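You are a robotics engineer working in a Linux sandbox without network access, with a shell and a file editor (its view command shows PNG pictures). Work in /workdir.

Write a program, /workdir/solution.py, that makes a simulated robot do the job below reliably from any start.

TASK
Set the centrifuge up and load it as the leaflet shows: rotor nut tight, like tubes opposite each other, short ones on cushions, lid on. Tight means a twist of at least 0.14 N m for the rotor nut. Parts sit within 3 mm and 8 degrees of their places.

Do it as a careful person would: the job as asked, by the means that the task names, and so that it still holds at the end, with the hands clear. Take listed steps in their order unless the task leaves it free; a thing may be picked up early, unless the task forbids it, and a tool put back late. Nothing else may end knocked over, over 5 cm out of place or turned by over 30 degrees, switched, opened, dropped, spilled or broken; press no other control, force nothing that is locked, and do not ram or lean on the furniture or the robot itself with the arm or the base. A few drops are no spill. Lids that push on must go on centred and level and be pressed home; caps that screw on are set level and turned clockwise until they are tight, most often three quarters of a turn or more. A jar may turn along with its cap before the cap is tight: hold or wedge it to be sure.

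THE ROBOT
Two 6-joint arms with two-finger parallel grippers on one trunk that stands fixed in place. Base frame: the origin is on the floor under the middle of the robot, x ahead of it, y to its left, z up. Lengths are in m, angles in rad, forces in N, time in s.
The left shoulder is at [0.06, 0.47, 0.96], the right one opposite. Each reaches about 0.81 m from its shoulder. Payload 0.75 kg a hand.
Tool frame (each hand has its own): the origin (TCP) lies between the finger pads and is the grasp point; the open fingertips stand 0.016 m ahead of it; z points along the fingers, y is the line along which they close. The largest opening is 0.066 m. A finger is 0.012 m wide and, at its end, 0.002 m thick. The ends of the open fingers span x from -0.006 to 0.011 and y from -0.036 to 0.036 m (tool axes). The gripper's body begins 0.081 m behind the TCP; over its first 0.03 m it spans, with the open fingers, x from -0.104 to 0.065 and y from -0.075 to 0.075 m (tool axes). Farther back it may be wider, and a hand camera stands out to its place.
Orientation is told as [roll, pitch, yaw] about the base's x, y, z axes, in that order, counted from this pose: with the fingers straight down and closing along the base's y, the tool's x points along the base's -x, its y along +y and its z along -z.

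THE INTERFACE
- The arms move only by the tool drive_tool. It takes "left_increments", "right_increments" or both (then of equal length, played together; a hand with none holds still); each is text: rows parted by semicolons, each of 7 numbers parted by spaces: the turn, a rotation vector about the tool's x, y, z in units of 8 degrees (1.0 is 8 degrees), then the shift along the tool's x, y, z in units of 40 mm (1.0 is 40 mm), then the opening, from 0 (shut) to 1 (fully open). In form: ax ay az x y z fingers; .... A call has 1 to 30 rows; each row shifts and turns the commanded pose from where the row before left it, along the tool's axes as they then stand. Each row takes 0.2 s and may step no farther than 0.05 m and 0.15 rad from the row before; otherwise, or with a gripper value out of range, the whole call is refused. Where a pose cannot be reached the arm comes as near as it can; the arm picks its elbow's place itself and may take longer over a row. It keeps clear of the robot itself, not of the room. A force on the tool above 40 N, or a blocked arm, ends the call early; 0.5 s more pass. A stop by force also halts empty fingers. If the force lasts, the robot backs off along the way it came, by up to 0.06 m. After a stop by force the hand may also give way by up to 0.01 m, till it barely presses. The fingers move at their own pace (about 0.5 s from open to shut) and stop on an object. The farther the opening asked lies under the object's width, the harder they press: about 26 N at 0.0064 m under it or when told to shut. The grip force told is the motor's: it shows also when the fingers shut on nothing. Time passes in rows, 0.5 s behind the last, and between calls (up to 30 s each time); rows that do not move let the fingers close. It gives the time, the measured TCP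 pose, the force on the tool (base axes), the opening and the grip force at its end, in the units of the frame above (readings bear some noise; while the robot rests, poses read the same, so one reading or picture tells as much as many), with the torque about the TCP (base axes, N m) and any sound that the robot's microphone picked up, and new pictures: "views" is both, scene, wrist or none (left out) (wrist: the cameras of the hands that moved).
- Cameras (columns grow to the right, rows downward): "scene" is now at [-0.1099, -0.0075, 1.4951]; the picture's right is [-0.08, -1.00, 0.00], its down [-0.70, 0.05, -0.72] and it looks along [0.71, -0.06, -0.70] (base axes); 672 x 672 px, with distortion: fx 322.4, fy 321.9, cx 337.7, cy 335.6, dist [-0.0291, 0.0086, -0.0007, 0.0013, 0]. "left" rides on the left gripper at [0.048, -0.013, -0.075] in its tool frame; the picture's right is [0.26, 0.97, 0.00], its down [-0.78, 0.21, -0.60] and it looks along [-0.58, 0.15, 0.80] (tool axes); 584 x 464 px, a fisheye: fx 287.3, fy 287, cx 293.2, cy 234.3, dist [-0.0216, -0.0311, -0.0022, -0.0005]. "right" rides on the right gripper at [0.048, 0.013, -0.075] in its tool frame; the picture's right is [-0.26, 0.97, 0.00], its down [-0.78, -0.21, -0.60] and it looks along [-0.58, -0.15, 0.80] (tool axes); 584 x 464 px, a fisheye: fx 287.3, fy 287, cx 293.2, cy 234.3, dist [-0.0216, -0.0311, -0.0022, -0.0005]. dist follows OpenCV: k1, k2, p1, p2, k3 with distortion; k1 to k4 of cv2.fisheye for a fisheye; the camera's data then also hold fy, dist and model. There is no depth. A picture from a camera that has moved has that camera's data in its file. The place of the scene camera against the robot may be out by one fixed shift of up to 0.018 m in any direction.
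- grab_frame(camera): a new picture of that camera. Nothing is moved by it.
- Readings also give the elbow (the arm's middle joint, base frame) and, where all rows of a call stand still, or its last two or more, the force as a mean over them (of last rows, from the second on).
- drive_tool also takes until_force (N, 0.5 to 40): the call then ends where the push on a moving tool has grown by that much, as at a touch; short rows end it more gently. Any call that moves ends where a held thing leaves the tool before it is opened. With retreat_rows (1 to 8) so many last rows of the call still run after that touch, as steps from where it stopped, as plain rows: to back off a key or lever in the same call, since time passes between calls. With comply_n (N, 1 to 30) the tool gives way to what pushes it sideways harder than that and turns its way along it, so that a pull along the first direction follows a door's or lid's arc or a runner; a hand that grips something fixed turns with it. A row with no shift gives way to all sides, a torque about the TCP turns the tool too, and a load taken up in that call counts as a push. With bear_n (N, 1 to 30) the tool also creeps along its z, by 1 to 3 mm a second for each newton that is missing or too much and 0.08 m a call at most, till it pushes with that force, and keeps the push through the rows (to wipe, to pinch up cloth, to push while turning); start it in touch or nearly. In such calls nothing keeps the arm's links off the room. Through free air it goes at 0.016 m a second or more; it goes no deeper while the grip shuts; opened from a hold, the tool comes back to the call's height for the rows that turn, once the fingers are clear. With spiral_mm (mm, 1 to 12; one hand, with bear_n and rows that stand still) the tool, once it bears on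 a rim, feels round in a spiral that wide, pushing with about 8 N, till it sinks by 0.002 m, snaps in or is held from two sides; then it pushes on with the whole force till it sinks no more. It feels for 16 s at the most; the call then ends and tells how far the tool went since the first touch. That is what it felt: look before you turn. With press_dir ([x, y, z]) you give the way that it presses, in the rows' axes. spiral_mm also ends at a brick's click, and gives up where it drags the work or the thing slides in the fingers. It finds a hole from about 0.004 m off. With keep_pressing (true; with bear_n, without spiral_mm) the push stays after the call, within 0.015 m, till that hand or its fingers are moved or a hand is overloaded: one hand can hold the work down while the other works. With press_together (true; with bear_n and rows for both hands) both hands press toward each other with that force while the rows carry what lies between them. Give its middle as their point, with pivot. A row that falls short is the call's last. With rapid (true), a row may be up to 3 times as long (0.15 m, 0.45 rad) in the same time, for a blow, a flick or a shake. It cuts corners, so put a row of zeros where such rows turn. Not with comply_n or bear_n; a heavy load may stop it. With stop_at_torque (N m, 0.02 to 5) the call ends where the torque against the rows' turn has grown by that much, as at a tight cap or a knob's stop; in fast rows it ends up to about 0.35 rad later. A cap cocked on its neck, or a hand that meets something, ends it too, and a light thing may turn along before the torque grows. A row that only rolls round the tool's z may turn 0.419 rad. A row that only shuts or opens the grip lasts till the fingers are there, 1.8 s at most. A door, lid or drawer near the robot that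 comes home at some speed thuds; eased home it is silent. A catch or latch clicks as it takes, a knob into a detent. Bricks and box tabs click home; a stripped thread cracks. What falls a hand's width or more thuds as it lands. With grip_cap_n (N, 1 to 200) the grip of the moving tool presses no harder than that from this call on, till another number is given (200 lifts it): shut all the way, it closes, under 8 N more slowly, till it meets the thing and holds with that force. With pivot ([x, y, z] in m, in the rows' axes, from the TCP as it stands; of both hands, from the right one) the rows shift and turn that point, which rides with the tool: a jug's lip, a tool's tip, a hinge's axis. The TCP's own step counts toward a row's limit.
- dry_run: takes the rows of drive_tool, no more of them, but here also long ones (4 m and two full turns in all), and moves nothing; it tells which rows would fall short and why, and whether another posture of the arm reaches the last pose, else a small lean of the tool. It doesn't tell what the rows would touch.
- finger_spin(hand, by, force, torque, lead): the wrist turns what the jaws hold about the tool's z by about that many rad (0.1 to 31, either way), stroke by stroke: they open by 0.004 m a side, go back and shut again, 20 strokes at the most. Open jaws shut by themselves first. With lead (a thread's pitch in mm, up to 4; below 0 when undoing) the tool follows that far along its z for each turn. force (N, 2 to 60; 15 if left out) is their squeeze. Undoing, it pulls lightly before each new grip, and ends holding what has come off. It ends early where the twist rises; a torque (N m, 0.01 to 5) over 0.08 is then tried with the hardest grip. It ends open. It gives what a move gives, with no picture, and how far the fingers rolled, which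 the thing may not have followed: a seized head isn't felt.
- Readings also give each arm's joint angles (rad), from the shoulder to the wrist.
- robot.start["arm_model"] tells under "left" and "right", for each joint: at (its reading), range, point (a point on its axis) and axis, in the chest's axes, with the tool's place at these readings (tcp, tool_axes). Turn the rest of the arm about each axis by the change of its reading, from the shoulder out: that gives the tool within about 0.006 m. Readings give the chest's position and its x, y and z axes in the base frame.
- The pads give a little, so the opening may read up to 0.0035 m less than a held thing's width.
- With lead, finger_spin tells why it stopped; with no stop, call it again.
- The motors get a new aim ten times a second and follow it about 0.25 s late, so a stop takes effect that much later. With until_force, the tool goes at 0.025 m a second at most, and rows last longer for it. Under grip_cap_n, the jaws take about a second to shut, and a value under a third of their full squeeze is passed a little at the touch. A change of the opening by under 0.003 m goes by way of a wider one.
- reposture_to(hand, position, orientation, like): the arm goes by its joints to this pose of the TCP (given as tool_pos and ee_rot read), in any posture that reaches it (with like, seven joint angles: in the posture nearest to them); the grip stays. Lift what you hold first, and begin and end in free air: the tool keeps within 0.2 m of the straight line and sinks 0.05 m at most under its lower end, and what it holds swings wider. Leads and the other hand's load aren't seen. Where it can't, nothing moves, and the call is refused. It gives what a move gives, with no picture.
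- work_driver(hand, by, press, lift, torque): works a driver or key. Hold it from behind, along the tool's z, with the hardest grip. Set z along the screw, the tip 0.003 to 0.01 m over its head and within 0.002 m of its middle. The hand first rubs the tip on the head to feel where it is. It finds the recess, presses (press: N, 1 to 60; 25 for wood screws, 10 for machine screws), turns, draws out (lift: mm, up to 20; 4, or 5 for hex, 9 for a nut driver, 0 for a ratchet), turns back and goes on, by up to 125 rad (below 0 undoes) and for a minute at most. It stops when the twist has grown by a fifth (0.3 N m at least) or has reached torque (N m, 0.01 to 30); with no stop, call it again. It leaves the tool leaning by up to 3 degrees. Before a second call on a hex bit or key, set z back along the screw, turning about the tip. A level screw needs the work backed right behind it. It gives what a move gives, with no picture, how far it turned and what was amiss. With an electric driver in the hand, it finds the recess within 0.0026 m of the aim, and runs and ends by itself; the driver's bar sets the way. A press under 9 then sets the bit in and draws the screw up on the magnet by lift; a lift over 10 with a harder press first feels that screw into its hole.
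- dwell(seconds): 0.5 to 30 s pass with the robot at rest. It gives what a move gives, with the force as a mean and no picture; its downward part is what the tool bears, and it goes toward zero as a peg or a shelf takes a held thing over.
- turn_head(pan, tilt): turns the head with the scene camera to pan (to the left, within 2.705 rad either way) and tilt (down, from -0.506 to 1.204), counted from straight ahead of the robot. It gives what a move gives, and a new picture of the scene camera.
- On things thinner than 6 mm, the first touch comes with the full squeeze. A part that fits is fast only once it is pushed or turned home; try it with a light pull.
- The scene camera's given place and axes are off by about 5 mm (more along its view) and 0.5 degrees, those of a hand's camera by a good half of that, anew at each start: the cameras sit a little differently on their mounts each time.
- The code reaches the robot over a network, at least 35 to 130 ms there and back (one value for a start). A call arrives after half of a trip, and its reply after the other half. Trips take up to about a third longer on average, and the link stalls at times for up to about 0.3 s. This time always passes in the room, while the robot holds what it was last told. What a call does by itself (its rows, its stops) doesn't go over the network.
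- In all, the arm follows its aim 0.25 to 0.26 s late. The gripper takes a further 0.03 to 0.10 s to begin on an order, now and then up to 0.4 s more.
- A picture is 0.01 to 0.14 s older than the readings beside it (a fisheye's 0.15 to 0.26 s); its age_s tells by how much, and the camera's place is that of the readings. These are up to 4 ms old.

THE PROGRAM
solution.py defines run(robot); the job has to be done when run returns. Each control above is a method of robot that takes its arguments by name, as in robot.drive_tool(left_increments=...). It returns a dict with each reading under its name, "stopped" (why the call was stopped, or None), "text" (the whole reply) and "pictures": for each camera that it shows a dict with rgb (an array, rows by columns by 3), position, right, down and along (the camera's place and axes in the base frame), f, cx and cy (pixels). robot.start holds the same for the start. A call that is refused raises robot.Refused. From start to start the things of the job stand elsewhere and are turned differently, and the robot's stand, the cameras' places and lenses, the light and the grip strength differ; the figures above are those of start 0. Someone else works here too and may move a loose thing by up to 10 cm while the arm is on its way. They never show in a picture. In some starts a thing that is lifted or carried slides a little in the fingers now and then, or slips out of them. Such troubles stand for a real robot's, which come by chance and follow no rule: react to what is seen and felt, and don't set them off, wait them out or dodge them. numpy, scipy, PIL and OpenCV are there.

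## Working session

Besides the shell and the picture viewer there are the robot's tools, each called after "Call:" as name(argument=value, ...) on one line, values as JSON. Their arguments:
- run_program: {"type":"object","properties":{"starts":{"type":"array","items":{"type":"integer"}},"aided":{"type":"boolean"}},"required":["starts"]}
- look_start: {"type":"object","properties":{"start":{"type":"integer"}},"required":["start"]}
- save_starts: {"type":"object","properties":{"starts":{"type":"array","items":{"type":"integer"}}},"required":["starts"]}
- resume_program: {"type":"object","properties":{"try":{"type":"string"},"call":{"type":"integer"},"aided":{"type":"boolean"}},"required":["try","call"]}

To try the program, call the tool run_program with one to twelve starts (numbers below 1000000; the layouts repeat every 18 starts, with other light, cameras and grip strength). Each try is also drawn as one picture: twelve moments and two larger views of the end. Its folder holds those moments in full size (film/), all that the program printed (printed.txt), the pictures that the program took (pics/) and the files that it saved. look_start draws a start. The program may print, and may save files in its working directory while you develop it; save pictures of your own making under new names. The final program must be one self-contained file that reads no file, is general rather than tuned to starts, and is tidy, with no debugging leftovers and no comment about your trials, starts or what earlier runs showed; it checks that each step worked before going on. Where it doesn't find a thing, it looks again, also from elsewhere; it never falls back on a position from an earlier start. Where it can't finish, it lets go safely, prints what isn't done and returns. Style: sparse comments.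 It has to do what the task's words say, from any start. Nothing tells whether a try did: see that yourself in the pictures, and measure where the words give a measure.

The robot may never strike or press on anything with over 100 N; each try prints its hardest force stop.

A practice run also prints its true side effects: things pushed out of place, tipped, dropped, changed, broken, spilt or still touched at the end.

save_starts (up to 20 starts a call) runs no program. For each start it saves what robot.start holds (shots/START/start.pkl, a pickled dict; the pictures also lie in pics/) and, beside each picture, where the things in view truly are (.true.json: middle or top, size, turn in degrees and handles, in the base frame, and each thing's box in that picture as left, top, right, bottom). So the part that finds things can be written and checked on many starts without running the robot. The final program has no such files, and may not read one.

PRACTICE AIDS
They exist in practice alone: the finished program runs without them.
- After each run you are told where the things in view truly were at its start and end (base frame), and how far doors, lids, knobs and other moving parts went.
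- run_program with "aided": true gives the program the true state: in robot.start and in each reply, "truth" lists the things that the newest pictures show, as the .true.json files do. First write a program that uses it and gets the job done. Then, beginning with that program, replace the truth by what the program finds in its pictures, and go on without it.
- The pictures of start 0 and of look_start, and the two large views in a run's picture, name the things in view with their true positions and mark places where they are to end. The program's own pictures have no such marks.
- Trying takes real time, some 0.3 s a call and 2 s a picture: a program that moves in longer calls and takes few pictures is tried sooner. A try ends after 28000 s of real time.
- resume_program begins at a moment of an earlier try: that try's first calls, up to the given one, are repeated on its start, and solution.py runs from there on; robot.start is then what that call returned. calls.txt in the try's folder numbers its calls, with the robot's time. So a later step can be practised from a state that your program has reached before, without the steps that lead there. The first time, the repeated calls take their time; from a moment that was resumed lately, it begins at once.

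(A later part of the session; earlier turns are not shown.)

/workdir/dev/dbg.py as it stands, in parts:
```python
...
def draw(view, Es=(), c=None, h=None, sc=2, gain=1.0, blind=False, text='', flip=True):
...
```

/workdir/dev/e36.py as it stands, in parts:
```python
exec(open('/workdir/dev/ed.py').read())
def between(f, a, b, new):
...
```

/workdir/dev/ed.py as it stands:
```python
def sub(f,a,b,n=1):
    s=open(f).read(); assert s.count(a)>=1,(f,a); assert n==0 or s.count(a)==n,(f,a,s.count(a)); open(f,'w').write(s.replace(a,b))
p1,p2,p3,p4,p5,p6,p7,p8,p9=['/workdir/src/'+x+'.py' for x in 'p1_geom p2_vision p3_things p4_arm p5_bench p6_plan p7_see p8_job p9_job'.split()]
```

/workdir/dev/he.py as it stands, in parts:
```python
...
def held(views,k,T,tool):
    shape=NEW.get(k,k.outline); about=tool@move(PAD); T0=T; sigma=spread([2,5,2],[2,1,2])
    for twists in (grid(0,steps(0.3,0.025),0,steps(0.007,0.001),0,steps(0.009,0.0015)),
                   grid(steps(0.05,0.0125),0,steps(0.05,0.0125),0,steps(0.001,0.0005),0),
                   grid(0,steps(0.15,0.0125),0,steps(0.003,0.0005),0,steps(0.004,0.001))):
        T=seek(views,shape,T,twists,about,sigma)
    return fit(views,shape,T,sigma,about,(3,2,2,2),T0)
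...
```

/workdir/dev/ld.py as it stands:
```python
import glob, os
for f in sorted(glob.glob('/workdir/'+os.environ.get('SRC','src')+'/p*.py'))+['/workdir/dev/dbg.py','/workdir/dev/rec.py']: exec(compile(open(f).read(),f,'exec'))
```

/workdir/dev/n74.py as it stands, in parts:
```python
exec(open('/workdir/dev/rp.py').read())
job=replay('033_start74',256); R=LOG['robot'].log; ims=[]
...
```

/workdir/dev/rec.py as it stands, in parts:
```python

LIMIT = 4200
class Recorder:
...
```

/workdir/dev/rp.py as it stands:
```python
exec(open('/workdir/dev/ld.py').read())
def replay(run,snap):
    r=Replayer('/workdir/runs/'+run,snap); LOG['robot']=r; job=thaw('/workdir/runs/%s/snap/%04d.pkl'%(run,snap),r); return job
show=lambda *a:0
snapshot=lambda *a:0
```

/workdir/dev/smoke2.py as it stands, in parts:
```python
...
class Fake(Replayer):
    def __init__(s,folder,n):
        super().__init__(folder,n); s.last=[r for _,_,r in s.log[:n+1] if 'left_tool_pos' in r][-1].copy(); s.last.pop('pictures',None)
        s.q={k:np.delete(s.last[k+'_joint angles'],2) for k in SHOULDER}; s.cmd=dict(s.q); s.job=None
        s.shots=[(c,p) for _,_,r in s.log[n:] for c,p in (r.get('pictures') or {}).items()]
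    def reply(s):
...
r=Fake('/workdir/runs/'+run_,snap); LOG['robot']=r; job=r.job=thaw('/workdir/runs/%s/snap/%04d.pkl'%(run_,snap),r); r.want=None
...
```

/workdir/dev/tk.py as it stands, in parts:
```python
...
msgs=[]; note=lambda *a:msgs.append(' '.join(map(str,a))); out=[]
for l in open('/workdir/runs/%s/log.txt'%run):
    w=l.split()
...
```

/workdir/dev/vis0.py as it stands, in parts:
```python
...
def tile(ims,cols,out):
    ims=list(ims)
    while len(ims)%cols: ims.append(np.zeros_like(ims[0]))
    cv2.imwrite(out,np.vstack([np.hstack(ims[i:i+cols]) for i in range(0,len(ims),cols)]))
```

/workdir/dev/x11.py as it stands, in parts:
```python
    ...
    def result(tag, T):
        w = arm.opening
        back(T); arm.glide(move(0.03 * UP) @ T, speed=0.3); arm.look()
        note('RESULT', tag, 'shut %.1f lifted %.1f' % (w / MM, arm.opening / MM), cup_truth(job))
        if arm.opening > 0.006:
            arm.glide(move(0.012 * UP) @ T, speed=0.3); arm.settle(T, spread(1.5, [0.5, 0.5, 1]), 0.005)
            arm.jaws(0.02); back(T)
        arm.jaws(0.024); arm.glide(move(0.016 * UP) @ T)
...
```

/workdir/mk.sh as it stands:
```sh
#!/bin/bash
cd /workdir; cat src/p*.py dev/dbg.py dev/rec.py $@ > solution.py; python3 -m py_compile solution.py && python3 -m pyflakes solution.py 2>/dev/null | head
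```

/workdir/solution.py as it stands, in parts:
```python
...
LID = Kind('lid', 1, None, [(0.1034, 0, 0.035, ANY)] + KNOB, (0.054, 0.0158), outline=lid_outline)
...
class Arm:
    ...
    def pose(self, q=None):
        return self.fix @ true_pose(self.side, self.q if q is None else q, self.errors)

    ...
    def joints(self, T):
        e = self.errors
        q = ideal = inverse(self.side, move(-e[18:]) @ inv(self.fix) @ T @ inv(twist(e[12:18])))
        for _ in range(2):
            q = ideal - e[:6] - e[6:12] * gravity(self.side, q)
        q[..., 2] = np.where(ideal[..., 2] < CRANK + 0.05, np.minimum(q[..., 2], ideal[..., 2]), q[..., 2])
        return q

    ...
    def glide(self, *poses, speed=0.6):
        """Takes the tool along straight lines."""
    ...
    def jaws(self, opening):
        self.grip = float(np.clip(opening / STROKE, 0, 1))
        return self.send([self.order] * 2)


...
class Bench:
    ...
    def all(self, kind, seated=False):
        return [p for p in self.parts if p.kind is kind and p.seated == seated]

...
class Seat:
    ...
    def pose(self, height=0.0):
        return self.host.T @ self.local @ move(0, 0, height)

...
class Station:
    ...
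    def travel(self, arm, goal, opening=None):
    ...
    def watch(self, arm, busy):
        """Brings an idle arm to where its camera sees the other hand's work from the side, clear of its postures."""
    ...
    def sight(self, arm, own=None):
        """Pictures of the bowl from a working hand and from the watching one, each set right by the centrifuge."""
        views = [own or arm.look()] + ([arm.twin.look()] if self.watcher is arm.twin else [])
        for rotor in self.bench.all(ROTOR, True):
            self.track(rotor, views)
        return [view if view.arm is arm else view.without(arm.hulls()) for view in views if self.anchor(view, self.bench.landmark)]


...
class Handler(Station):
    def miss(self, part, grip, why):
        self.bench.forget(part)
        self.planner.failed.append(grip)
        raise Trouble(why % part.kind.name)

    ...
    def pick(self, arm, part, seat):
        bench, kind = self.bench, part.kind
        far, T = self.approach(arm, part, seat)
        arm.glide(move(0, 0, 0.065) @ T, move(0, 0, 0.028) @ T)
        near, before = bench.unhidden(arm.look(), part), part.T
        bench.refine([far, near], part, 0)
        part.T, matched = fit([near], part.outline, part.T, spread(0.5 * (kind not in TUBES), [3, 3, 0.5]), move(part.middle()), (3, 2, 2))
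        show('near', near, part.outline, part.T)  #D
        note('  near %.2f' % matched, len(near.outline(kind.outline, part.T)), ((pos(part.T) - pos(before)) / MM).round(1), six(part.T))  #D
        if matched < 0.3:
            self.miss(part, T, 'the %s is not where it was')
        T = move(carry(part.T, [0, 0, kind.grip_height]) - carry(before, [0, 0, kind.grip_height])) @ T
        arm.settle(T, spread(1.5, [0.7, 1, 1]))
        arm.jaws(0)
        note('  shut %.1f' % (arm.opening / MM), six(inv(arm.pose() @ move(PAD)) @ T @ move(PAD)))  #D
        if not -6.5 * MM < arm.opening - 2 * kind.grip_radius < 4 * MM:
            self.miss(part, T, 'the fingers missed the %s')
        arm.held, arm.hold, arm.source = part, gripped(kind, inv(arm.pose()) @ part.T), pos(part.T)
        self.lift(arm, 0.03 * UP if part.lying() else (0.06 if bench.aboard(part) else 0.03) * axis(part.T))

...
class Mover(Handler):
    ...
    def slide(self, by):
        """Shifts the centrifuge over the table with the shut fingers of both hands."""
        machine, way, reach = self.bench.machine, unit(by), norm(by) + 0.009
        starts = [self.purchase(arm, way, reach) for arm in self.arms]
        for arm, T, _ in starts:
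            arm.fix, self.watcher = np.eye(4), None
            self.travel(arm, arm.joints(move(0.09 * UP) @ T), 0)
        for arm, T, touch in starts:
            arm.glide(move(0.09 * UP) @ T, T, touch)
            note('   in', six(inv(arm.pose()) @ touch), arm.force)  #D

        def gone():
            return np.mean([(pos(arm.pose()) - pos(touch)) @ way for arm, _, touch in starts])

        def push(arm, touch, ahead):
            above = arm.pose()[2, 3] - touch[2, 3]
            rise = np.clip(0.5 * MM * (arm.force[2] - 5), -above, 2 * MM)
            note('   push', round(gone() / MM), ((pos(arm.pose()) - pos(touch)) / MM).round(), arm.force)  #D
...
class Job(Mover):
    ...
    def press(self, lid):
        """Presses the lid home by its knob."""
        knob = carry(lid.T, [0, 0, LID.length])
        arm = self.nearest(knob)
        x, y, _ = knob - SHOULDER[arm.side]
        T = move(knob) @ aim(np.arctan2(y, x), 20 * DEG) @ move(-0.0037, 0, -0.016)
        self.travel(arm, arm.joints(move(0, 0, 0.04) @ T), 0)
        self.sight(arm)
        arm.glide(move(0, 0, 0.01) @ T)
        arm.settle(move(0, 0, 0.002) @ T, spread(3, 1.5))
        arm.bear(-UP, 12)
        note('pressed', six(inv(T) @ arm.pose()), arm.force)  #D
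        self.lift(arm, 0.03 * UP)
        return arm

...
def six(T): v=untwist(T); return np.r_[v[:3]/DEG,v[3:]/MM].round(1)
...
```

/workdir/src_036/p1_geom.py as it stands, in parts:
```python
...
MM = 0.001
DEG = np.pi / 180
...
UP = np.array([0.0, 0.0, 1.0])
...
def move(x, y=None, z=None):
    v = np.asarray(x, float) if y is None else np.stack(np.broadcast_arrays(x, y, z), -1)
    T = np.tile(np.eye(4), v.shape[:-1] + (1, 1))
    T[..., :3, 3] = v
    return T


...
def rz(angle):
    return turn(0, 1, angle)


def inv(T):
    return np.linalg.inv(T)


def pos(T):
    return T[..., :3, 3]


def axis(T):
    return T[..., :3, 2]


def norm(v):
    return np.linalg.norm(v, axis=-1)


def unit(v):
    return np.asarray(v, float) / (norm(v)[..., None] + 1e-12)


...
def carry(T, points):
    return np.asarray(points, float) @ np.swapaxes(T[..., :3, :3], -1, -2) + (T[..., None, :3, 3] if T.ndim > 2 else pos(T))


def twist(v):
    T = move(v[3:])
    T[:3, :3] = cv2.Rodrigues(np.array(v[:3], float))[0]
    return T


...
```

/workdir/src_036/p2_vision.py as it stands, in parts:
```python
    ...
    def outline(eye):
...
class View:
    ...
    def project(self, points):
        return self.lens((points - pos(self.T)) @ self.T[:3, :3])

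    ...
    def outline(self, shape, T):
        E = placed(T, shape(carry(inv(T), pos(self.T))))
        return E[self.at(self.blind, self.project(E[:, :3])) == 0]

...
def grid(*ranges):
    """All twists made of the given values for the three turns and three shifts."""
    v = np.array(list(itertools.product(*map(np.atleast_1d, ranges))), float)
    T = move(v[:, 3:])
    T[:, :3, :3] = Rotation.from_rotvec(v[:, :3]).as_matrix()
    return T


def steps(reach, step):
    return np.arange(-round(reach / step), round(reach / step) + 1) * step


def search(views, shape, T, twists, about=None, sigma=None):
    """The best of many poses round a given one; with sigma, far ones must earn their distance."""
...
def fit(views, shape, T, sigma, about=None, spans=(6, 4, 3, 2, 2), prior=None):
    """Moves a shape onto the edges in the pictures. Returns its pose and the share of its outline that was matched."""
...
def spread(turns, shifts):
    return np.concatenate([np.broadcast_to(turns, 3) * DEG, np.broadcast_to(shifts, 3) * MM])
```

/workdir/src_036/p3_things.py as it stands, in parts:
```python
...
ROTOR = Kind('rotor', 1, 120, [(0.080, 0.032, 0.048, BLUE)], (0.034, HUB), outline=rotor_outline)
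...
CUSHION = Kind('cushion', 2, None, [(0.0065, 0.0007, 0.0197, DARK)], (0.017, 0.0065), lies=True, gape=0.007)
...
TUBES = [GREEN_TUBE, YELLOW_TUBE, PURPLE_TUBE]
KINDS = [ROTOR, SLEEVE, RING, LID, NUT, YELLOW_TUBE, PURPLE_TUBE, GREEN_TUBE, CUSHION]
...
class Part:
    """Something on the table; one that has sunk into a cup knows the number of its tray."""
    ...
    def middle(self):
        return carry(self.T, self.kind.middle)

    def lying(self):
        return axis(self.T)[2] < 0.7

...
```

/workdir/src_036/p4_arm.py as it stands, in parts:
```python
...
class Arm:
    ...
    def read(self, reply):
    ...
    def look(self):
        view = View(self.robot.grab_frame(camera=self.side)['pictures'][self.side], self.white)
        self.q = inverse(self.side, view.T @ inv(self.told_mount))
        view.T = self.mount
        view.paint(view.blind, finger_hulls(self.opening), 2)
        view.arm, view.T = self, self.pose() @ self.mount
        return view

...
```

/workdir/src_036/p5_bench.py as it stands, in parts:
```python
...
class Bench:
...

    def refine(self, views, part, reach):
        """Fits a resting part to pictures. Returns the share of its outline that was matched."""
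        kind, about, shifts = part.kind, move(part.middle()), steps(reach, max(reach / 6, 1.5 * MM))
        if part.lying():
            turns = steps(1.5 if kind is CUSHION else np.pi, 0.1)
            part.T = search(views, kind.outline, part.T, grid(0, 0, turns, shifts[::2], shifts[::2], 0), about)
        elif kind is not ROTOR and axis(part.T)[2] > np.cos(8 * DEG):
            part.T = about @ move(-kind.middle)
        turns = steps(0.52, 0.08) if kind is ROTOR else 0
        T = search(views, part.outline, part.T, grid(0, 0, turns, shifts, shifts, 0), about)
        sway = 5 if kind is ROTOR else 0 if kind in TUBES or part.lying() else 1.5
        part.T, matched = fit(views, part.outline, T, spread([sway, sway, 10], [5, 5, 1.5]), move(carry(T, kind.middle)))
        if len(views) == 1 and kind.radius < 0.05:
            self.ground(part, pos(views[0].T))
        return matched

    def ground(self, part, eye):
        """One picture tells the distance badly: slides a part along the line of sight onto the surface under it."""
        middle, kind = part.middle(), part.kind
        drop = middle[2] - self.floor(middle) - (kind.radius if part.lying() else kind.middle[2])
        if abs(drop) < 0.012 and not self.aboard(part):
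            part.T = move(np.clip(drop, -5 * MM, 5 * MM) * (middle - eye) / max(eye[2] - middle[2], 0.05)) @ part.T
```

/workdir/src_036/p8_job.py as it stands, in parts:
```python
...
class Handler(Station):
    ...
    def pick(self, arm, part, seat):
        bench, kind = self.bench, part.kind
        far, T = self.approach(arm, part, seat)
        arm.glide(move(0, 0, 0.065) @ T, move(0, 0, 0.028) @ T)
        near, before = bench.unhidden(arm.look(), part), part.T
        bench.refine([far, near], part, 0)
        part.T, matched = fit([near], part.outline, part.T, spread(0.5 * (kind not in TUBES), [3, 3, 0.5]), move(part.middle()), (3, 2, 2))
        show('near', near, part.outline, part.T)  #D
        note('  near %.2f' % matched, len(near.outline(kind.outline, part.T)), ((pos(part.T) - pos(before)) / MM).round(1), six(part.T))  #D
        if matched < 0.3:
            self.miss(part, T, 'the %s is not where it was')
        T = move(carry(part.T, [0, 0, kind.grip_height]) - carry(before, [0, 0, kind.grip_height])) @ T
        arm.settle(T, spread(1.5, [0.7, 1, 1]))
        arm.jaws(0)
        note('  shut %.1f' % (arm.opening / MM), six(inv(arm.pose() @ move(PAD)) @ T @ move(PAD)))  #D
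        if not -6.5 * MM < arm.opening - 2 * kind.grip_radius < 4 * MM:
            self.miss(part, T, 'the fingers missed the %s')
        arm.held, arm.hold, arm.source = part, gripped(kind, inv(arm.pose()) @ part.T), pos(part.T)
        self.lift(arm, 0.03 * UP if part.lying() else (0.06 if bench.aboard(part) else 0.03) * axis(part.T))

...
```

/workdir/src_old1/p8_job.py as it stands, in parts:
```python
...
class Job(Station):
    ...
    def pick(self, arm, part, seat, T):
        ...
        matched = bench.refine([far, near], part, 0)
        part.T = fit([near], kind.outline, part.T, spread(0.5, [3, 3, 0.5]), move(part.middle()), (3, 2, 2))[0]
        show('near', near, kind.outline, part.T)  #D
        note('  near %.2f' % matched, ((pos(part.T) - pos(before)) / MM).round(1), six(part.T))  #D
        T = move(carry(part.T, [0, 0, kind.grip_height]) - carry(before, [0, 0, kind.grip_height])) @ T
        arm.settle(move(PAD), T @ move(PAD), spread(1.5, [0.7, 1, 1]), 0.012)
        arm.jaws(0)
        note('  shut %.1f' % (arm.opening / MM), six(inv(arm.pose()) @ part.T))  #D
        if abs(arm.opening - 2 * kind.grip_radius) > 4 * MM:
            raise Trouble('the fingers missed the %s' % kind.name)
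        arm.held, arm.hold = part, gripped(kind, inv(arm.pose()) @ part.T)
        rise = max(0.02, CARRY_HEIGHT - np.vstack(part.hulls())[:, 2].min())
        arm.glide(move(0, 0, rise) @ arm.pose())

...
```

```bash
cd /workdir && python3 - <<'E'
exec(open('/workdir/dev/ed.py').read())
s=open(p5).read(); i=s.index("    def refine(self"); j=s.index("    def ground(",i)
s=s[:i]+'''    def refine(self, views, part, reach):
        """Fits a resting part to pictures, a fallen one either way round. Returns the share of its outline that was matched."""
        kind, about, shifts = part.kind, move(part.middle()), steps(reach, max(reach / 6, 1.5 * MM))
        sway = 5 if kind is ROTOR else 0 if kind in TUBES or part.lying() else 1.5

        def fitted(T):
            T = search(views, part.outline, T, grid(0, 0, steps(0.52 * (kind is ROTOR), 0.08), shifts, shifts, 0), about)
            return fit(views, part.outline, T, spread([sway, sway, 10], [5, 5, 1.5]), move(carry(T, kind.middle)))

        if part.lying():
            ends = about @ rz(np.arange(1 if kind is CUSHION else 2) * np.pi) @ inv(about) @ part.T
            starts = [search(views, kind.outline, T, grid(0, 0, steps(1.5, 0.1), shifts[::2], shifts[::2], 0), about) for T in ends]
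        else:
            starts = [about @ move(-kind.middle) if kind is not ROTOR and axis(part.T)[2] > np.cos(8 * DEG) else part.T]
        part.T, matched = max(map(fitted, starts), key=lambda result: result[1])
        if len(views) == 1 and kind.radius < 0.05:
            self.ground(part, pos(views[0].T))
        return matched

'''+s[j:]
open(p5,'w').write(s)
sub(p8,"if not -6.5 * MM < arm.opening - 2 * kind.grip_radius < 4 * MM:","if abs(arm.opening - 2 * kind.grip_radius) > 4 * MM:")
E
cat > dev/fl.py <<'E'
exec(open('/workdir/dev/rp.py').read())
import re
note=lambda *a:0
cases=[('036_start83',632),('036_start83',634),('036_start83',1064),('036_start83',1066),('034_start107',558),('034_start107',712),('029_start24',612),('029_start24',624),('029_start20',1568),('029_start25',1588),('029_start25',1795),('029_start25',1930),('029_start25',2049)]
ims=[]
for run,n in cases:
    L=open('/workdir/runs/%s/log.txt'%run).read().split('\n')
    far=[l for l in L if re.match(r'\s*(%d|%d)\s+\d+ far'%(n,n-2),l)][-1]
    m=re.match(r'\s*(\d+)\s+\d+ far (.*?) (left|right).*?\[([^\]]*)\]',far); v=np.array(m[4].split(),float)
    kind=[k for k in KINDS if k.name==m[2]][0]; T=twist(np.r_[v[:3]*DEG,v[3:]*MM])
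    snap=max(int(f[:-4]) for f in os.listdir('/workdir/runs/%s/snap'%run) if int(f[:-4])<n)
    job=replay(run,snap); r=job.robot; arm=[a for a in job.arms if a.side==m[3]][0]; arm.held=None; arm.fix=np.eye(4)
    arm.read([x for _,_,x in r.log[:n] if 'left_tool_pos' in x][-1]); r.n=n-1; view=arm.look(); res=[]
    for turn in (0,1,2,np.pi,4,5):
        about=move(carry(T,kind.middle)); p=Part(kind,move(0.002,-0.002,0)@about@rz(turn)@inv(about)@T); mt=job.bench.refine([view],p,6*MM); res.append('%.2f/%.0f'%(mt,np.degrees(np.arctan2(*axis(p.T)[1::-1]))))
    print(run,n,kind.name,*res)
    E=view.outline(p.outline,p.T); c=view.project(E[:,:3]).mean(0); ims.append(draw(view,[E],c=c.astype(int),h=70,sc=2,text=str(n)))
tile(ims,5)
E
SRC=src_036 python3 dev/fl.py; echo; python3 dev/fl.py
```

```text
Traceback (most recent call last):
  File "/workdir/dev/fl.py", line 15, in <module>
    about=move(carry(T,kind.middle)); p=Part(kind,move(0.002,-0.002,0)@about@rz(turn)@inv(about)@T); mt=job.bench.refine([view],p,6*MM); res.append('%.2f/%.0f'%(mt,np.degrees(np.arctan2(*axis(p.T)[1::-1]))))
                                                                             ~~^^^^^^
  File "/workdir/src_036/p1_geom.py", line 55, in rz
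    return turn(0, 1, angle)
TypeError: 'int' object is not callable
Traceback (most recent call last):
  File "/workdir/dev/fl.py", line 15, in <module>
    about=move(carry(T,kind.middle)); p=Part(kind,move(0.002,-0.002,0)@about@rz(turn)@inv(about)@T); mt=job.bench.refine([view],p,6*MM); res.append('%.2f/%.0f'%(mt,np.degrees(np.arctan2(*axis(p.T)[1::-1]))))
                                                                             ~~^^^^^^
  File "/workdir/src/p1_geom.py", line 55, in rz
    return turn(0, 1, angle)
TypeError: 'int' object is not callable
```

View /workdir/v/a.png

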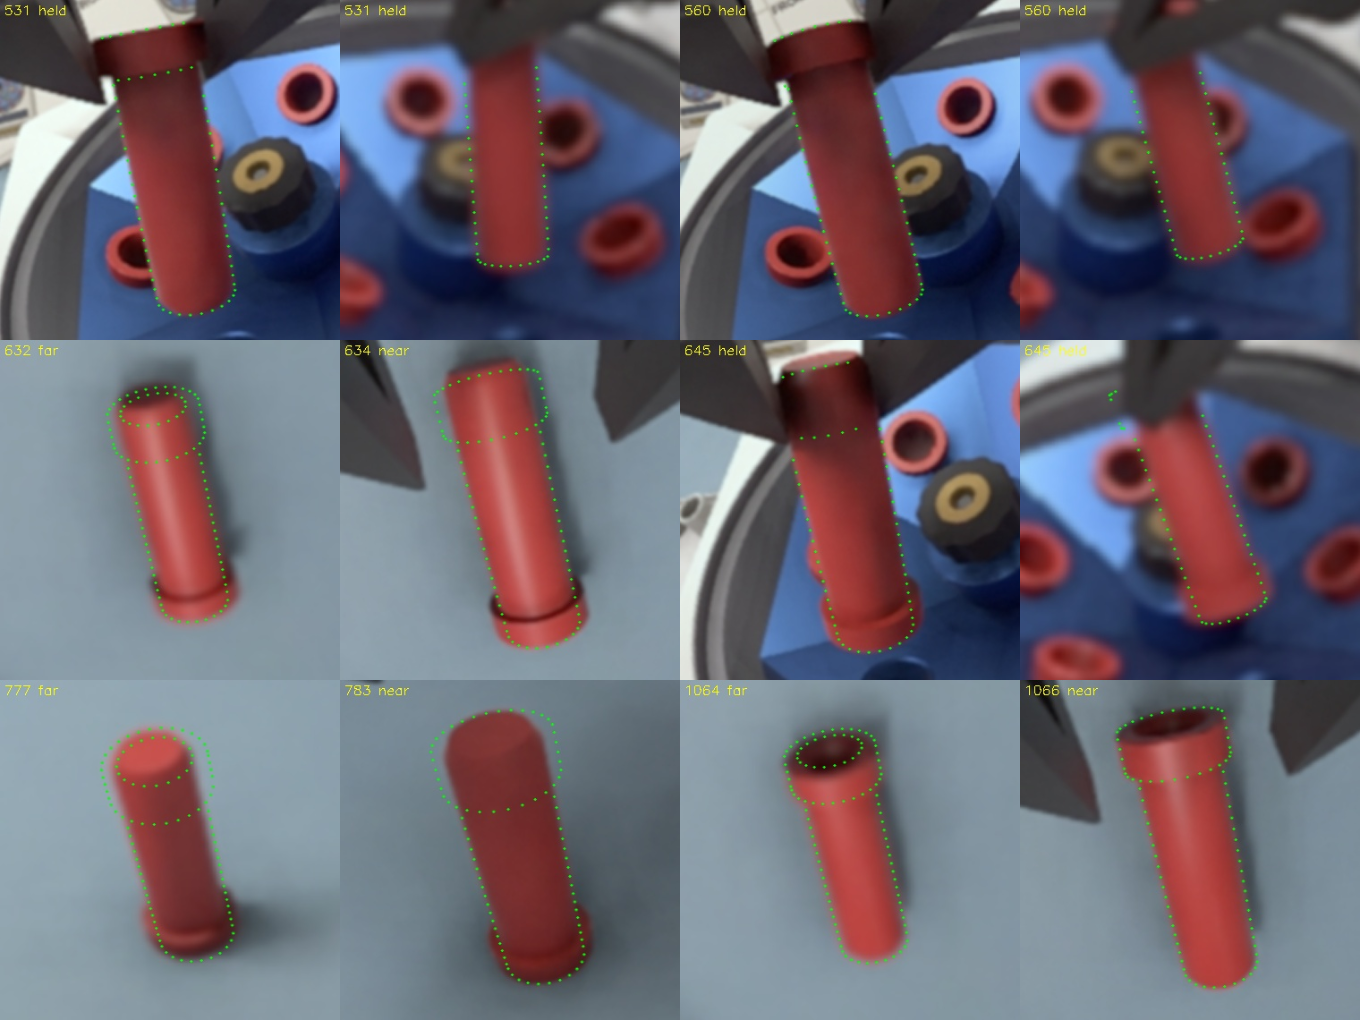

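```bash
cd /workdir && sed -i 's/for turn in/for tn in/; s/rz(turn)/rz(tn)/' dev/fl.py && SRC=src_036 python3 dev/fl.py; echo; python3 dev/fl.py
```

```text
036_start83 632 sleeve 0.48/-15 0.48/-15 0.89/166 0.90/166 0.89/166 0.44/-15
036_start83 634 sleeve 0.48/-14 0.48/-14 0.87/166 0.91/166 0.87/166 0.87/166
036_start83 1064 sleeve 0.79/-14 0.79/-14 0.57/166 0.58/166 0.57/166 0.79/-14
036_start83 1066 sleeve 0.86/-14 0.86/-14 0.59/166 0.58/166 0.59/166 0.87/-14
034_start107 558 sleeve 0.85/-86 0.85/-86 0.85/-86 0.87/-86 0.86/-86 0.86/-86
034_start107 712 sleeve 0.84/-136 0.84/-136 0.59/44 0.57/44 0.59/44 0.59/44

036_start83 632 sleeve 0.90/166 0.90/166 0.89/166 0.90/166 0.89/166 0.89/166
036_start83 634 sleeve 0.91/166 0.91/166 0.87/166 0.91/166 0.87/166 0.90/166
036_start83 1064 sleeve 0.79/-14 0.79/-14 0.79/-14 0.79/-14 0.79/-14 0.79/-14
036_start83 1066 sleeve 0.86/-14 0.86/-14 0.85/-14 0.86/-14 0.85/-14 0.87/-14
034_start107 558 sleeve 0.85/-86 0.85/-86 0.87/-86 0.85/-86 0.87/-86 0.86/-86
034_start107 712 sleeve 0.84/-136 0.84/-136 0.84/-136 0.84/-136 0.84/-136 0.85/-136Traceback (most recent call last):
  File "/workdir/dev/fl.py", line 12, in <module>
    job=replay(run,snap); r=job.robot; arm=[a for a in job.arms if a.side==m[3]][0]; arm.held=None; arm.fix=np.eye(4)
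  File "<string>", line 3, in replay
  File "/workdir/dev/rec.py", line 32, in __init__
    s.log = records(folder); s.n = n; s.start = unpack(s.log[n][2]); s.Refused = KeyError; s.truth = s.start.get('truth'); s.t0 = time.time(); s.pics = 0; s.busy = 0
            ~~~~~~~^^^^^^^^
  File "/workdir/dev/rec.py", line 21, in records
    with open(folder + '/calls.pkl', 'rb') as f:
         ~~~~^^^^^^^^^^^^^^^^^^^^^^^^^^^^^
FileNotFoundError: [Errno 2] No such file or directory: '/workdir/runs/029_start24/calls.pkl'
Traceback (most recent call last):
  File "/workdir/dev/fl.py", line 12, in <module>
    job=replay(run,snap); r=job.robot; arm=[a for a in job.arms if a.side==m[3]][0]; arm.held=None; arm.fix=np.eye(4)
  File "<string>", line 3, in replay
  File "/workdir/dev/rec.py", line 32, in __init__
    s.log = records(folder); s.n = n; s.start = unpack(s.log[n][2]); s.Refused = KeyError; s.truth = s.start.get('truth'); s.t0 = time.time(); s.pics = 0; s.busy = 0
            ~~~~~~~^^^^^^^^
  File "/workdir/dev/rec.py", line 21, in records
    with open(folder + '/calls.pkl', 'rb') as f:
         ~~~~^^^^^^^^^^^^^^^^^^^^^^^^^^^^^
FileNotFoundError: [Errno 2] No such file or directory: '/workdir/runs/029_start24/calls.pkl'
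```

```bash
cd /workdir && ls runs/029_start25 runs/029_start20 runs/029_start24; ls runs/029_start25/pics | wc -l; ls runs/029_start25/pics | tail -4; df -h /workdir | tail -1; cat dev/pp.py; sed -n 60,150p src/p2_vision.py
```

```text
runs/029_start20:
calls.txt
film.png
log.txt
printed.txt
show
snap
solution.py

runs/029_start24:
calls.txt
film.png
log.txt
printed.txt
show
snap
solution.py

runs/029_start25:
calls.txt
film.png
log.txt
printed.txt
show
snap
solution.py
0
/dev/vda        252G  6.2G   75G   8% /
# pp.py RUN n... : pictures of a run's pics folder, tiled
import sys, glob, cv2, numpy as np, os
run = glob.glob('/workdir/runs/' + sys.argv[1] + '*')[0]; ims = []
sc = float(os.environ.get('S', 0.8)); cols = int(os.environ.get('COLS', 3))
for n in sys.argv[2:]:
    for f in sorted(glob.glob(run + '/pics/%03d_*.png' % int(n))):
        im = cv2.imread(f); im = (255 * (im / 255.) ** (1 / 1.3)).astype(np.uint8)
        if 'scene' not in f: im = im[::-1, ::-1]
        im = cv2.resize(im, None, fx=sc, fy=sc, interpolation=cv2.INTER_CUBIC)
        cv2.putText(im, os.path.basename(f)[:-4], (4, 16), 0, 0.55, (0, 255, 255), 1); ims.append(im)
H = max(i.shape[0] for i in ims); W = max(i.shape[1] for i in ims)
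ims = [cv2.copyMakeBorder(i, 0, H - i.shape[0], 0, W - i.shape[1], 0) for i in ims]
while len(ims) % cols: ims.append(np.zeros_like(ims[0]))
cv2.imwrite(os.environ.get('OUT', '/workdir/v/a.png'), np.vstack([np.hstack(ims[i:i + cols]) for i in range(0, len(ims), cols)]))
    """The outline of cylinders on one axis, with rings marked on their top faces."""
    def outline(eye):
        found = []
        for i, piece in enumerate(cylinders):
            E = cylinder(eye, *piece)
            for radius, z0, z1, _ in cylinders[:i] + cylinders[i + 1:]:
                E = E[~behind(E, eye, radius + 0.3 * MM, z0 - 0.3 * MM, z1 + 0.3 * MM)]
            found.append(E)
        found += [hoop(radius, z, 20, colour) for radius, z, colour in marks if eye[2] - z > 0.35 * norm(eye)]
        return np.vstack(found)
    return outline


# ---------------------------------------------------------------- pictures

SHADES = 0.36, 0.45, 0.57


class Blob:
    """The middle and the half axes of a convex patch in a picture."""

    def __init__(self, points):
        m = cv2.moments(cv2.convexHull(np.asarray(points, np.float32)))
        self.area = m['m00'] + 1e-9
        self.middle = np.array([m['m10'], m['m01']]) / self.area
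        values, vectors = np.linalg.eigh(np.array([[m['mu20'], m['mu11']], [m['mu11'], m['mu02']]]) / self.area)
        self.axes = vectors * (2 * np.sqrt(abs(values))) @ vectors.T


class View:
    def __init__(self, picture, white=1.0):
        self.rgb = cv2.GaussianBlur(picture['rgb'].astype(np.float32) / np.float32(white), (0, 0), 0.7)
        self.size = np.array(self.rgb.shape[1::-1])
        self.fisheye, self.k = picture['model'] == 'fisheye', np.array(picture['dist'], float)
        self.f, self.c = np.array([picture['f'], picture['fy']]), np.array([picture['cx'], picture['cy']])
        u, _, vt = np.linalg.svd(np.column_stack([picture['right'], picture['down'], picture['along']]))
        self.T = move(picture['position'])
        self.T[:3, :3] = u @ vt
        self.blind = np.ones(self.rgb.shape[:2], np.uint8)
        self.blind[3:-3, 3:-3] = 0
        if self.fisheye:
            rows, columns = np.indices(self.blind.shape)
            self.blind[np.hypot(columns - self.c[0], rows - self.c[1]) > 280] = 1
        self.exposure = np.percentile(self.rgb[::4, ::4].max(2)[self.blind[::4, ::4] == 0], 80)
        self.slopes, self.patches = None, {}

    def lens(self, X):
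        k = self.k
        if self.fisheye:
            r = np.hypot(X[..., 0], X[..., 1]) + 1e-12
            t = np.minimum(np.arctan2(r, X[..., 2]), 1.3)
            return X[..., :2] * (t * np.polyval([*k[::-1], 1], t * t) / r)[..., None] * self.f + self.c
        x, y = np.moveaxis(np.clip(X[..., :2] / np.maximum(X[..., 2:], 1e-3), -2, 2), -1, 0)
        r2 = x * x + y * y
        d = np.polyval([k[4], k[1], k[0], 1], r2)
        return np.stack([x * d + 2 * k[2] * x * y + k[3] * (r2 + 2 * x * x),
                         y * d + 2 * k[3] * x * y + k[2] * (r2 + 2 * y * y)], -1) * self.f + self.c

    def project(self, points):
        return self.lens((points - pos(self.T)) @ self.T[:3, :3])

    def ray(self, uv):
        m = (np.asarray(uv, float) - self.c) / self.f
        guess = m.copy()
        for _ in range(10):
            r = norm(guess)[..., None] + 1e-12
            X = np.concatenate([guess * np.sin(r) / r, np.cos(r)] if self.fisheye else [guess, r * 0 + 1], -1)
            guess = guess + m - (self.lens(X) - self.c) / self.f
        return unit(X) @ self.T[:3, :3].T

    def on_level(self, uv, z):
        d = self.ray(uv)
        return pos(self.T) + d * ((z - self.T[2, 3]) / np.minimum(d[..., 2:], -1e-3))

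    def at(self, image, uv):
        i = np.clip(np.rint(uv).astype(int), 0, self.size - 1)
        return image[i[..., 1], i[..., 0]]

    def paint(self, image, hulls, grow=0):
        for points in hulls:
            hull = cv2.convexHull(np.rint(self.project(points) * 8).astype(np.int32))
            cv2.fillConvexPoly(image, hull, 1, shift=3)
            if grow:
                cv2.polylines(image, [hull], True, 1, 2 * grow + 1, shift=3)
        return image

    def mask(self, hue, shade=0.5):
        """Where the picture has a hue (in degrees from red toward blue) or, for None, is darker than a shade of grey."""
        log = np.log(self.rgb + 14)
        strength, angle = cv2.cartToPolar(log[..., 0] - log[..., 1], log[..., 2] - log[..., 1])
        if hue is None:ls: cannot access 'runs/029_start25/pics': No such file or directory
ls: cannot access 'runs/029_start25/pics': No such file or directory
```

```bash
cd /workdir && for f in runs/03[0-6]_*/log.txt; do grep -B3 "TROUBLE.*slipped" $f | grep -vE "settle|anchor" | awk -v f=$f '{ if ($3=="TROUBLE") print f, $0, "| prev:", substr(p2,1,50); if($3!="TEXT") p2=$0}' ; done | sed 's/runs.//;s/.log.txt//' | cut -c1-170; grep -h slipped runs/035*/printed.txt
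```

```text
031_start58 108  451 TROUBLE the rotor slipped out of the fingers | prev: 105  445 place rotor 0.1 [ 0.81  0.71  0.99  0.01 
033_start82 127  404 TROUBLE the rotor slipped out of the fingers | prev: 124  401     up [-0.8 -2.1 34.8] [1.5 0. ]
033_start85 900 2646 TROUBLE the lid slipped out of the fingers | prev: 897 2641   shut 30.7 [0.1 0.2 0.1 0.1 0.9 1.3]
034_start107 107  372 TROUBLE the sleeve slipped out of the fingers | prev: 105  359 place sleeve 0.2 [ 0.39  0.77  1.46 -0.8 
036_start74 869 2104 TROUBLE the lid slipped out of the fingers | prev: 866 2097   shut 29.2 [-0.2 -0.  -0.2 -0.8  0.5 -1.
the rotor slipped out of the fingers
```

```bash
cd /workdir && python3 - <<'E'
exec(open('/workdir/dev/ed.py').read())
sub(p9,"            arm.glide(move(0.09 * UP) @ T, T, touch)\n","            arm.glide(move(0.09 * UP) @ T, T)\n            arm.glide(touch)\n")
sub(p9,"""        self.travel(arm, arm.joints(move(0, 0, 0.04) @ T), 0)
        self.sight(arm)
""","""        postures = arm.joints(move(0, 0, np.array([0.04, 0, 0.06])) @ T)
        self.watch(arm.twin, postures)
        self.travel(arm, postures[0], 0)
        self.sight(arm)
""")
sub(p8,"""        if matched < 0.3:
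            self.miss(part, T, 'the %s is not where it was')
        T = move(carry(part.T, [0, 0, kind.grip_height]) - carry(before, [0, 0, kind.grip_height])) @ T
""","""        shift = carry(part.T, [0, 0, kind.grip_height]) - carry(before, [0, 0, kind.grip_height])
        if matched < 0.3 or norm(shift) > 0.03:
            self.miss(part, T, 'the %s is not where it was')
        T = move(shift) @ T
""")
open('/workdir/dev/drops.py','w').write('''
_pick, _lift = Handler.pick, Station.lift
DROP = {'left': 3, 'rng': None, 'now': False, 'done': set()}
def _dpick(self, arm, part, seat):
    DROP['rng'] = DROP['rng'] or np.random.default_rng(int(self.origin[0] * 1e6))
    chance = 0.4 if part.kind in TUBES else 0.08 if part.kind.lies else 0.05
    DROP['now'] = DROP['left'] > 0 and not part.lying() and part.kind not in DROP['done'] and DROP['rng'].random() < chance
    try: _pick(self, arm, part, seat)
    finally: DROP['now'] = False
def _dlift(self, arm, first_step=0.01 * UP):
    if DROP['now'] and arm.held:
        DROP['now'] = False; DROP['left'] -= 1; DROP['done'].add(arm.held.kind); r = DROP['rng']
        T = move(first_step) @ arm.pose(); way = (pos(self.bench.machine.T) - pos(T)) * [1, 1, 0]
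        h = r.uniform(0.01, 0.07)
        arm.glide(T, move(h * UP) @ T, move(h * UP + 0.02 * unit(way)) @ T @ twist([0, r.uniform(-0.3, 0.3), 0, 0, 0, 0]))
        note('LETTING GO', arm.held.kind.name, six(arm.held.T)); print('(test: letting go of the %s)' % arm.held.kind.name)
        arm.jaws(arm.opening + 0.02); arm.glide(move(0.05 * UP) @ arm.pose()); arm.jaws(0)
    return _lift(self, arm, first_step)
Handler.pick, Station.lift = _dpick, _dlift
''')
E
grep -n "def move" -A8 src/p1_geom.py; ./mk.sh dev/drops.py; python3 dev/und.py solution.py; cat > dev/sm3.py <<'E'
import sys; sys.argv=['x','034_start74','883','none']
exec(open('/workdir/dev/smoke2.py').read().split("b=job.bench")[0])
lid=job.bench.all(LID,True)[0]; a=job.press(lid); print(a.side, job.watcher.side)
E
python3 dev/sm3.py | tail -4 | cut -c1-200; rm -rf src_037; cp -r src src_037
```

```text
31:def move(x, y=None, z=None):
32-    v = np.asarray(x, float) if y is None else np.stack(np.broadcast_arrays(x, y, z), -1)
33-    T = np.tile(np.eye(4), v.shape[:-1] + (1, 1))
34-    T[..., :3, 3] = v
35-    return T
36-
37-
38-def turn(i, j, angle):
39-    T = np.tile(np.eye(4), np.shape(angle) + (1, 1))
Traceback (most recent call last):
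  File "/workdir/dev/sm3.py", line 3, in <module>
    lid=job.bench.all(LID,True)[0]; a=job.press(lid); print(a.side, job.watcher.side)
                                      ~~~~~~~~~^^^^^
  File "/workdir/src/p9_job.py", line 300, in press
    self.sight(arm)
    ~~~~~~~~~~^^^^^
  File "/workdir/src/p7_see.py", line 312, in sight
    views = [own or arm.look()] + ([arm.twin.look()] if self.watcher is arm.twin else [])
                                    ~~~~~~~~~~~~~^^
  File "/workdir/src/p4_arm.py", line 79, in look
    view = View(self.robot.grab_frame(camera=self.side)['pictures'][self.side], self.white)
                ~~~~~~~~~~~~~~~~~~~~~^^^^^^^^^^^^^^^^^^
  File "<string>", line 25, in grab_frame
ValueError: min() iterable argument is empty
```

```bash
cd /workdir && sed -i 's/s.shots=\[(c,p) for _,_,r in s.log\[n:\]/s.shots=[(c,p) for _,_,r in s.log[max(0,n-60):]/' dev/smoke2.py && python3 dev/sm3.py | tail -4 | cut -c1-200; sed -i 's/LIMIT = 4200/LIMIT = 3600/' dev/rec.py; ./mk.sh dev/drops.py
```

```text
889    0    settle [ 0.  -0.1  0.  -1.2  0.2 -0.6] [ 1.5 -1.4 -0.5]
890    0 TEXT left None [''] [ 1.5 -1.4 -0.5]
892    0 pressed [ 0.1 -0.2  0.1 -2.6  0.4 -2.9] [ 1.5 -1.4 -0.5]
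left right
```

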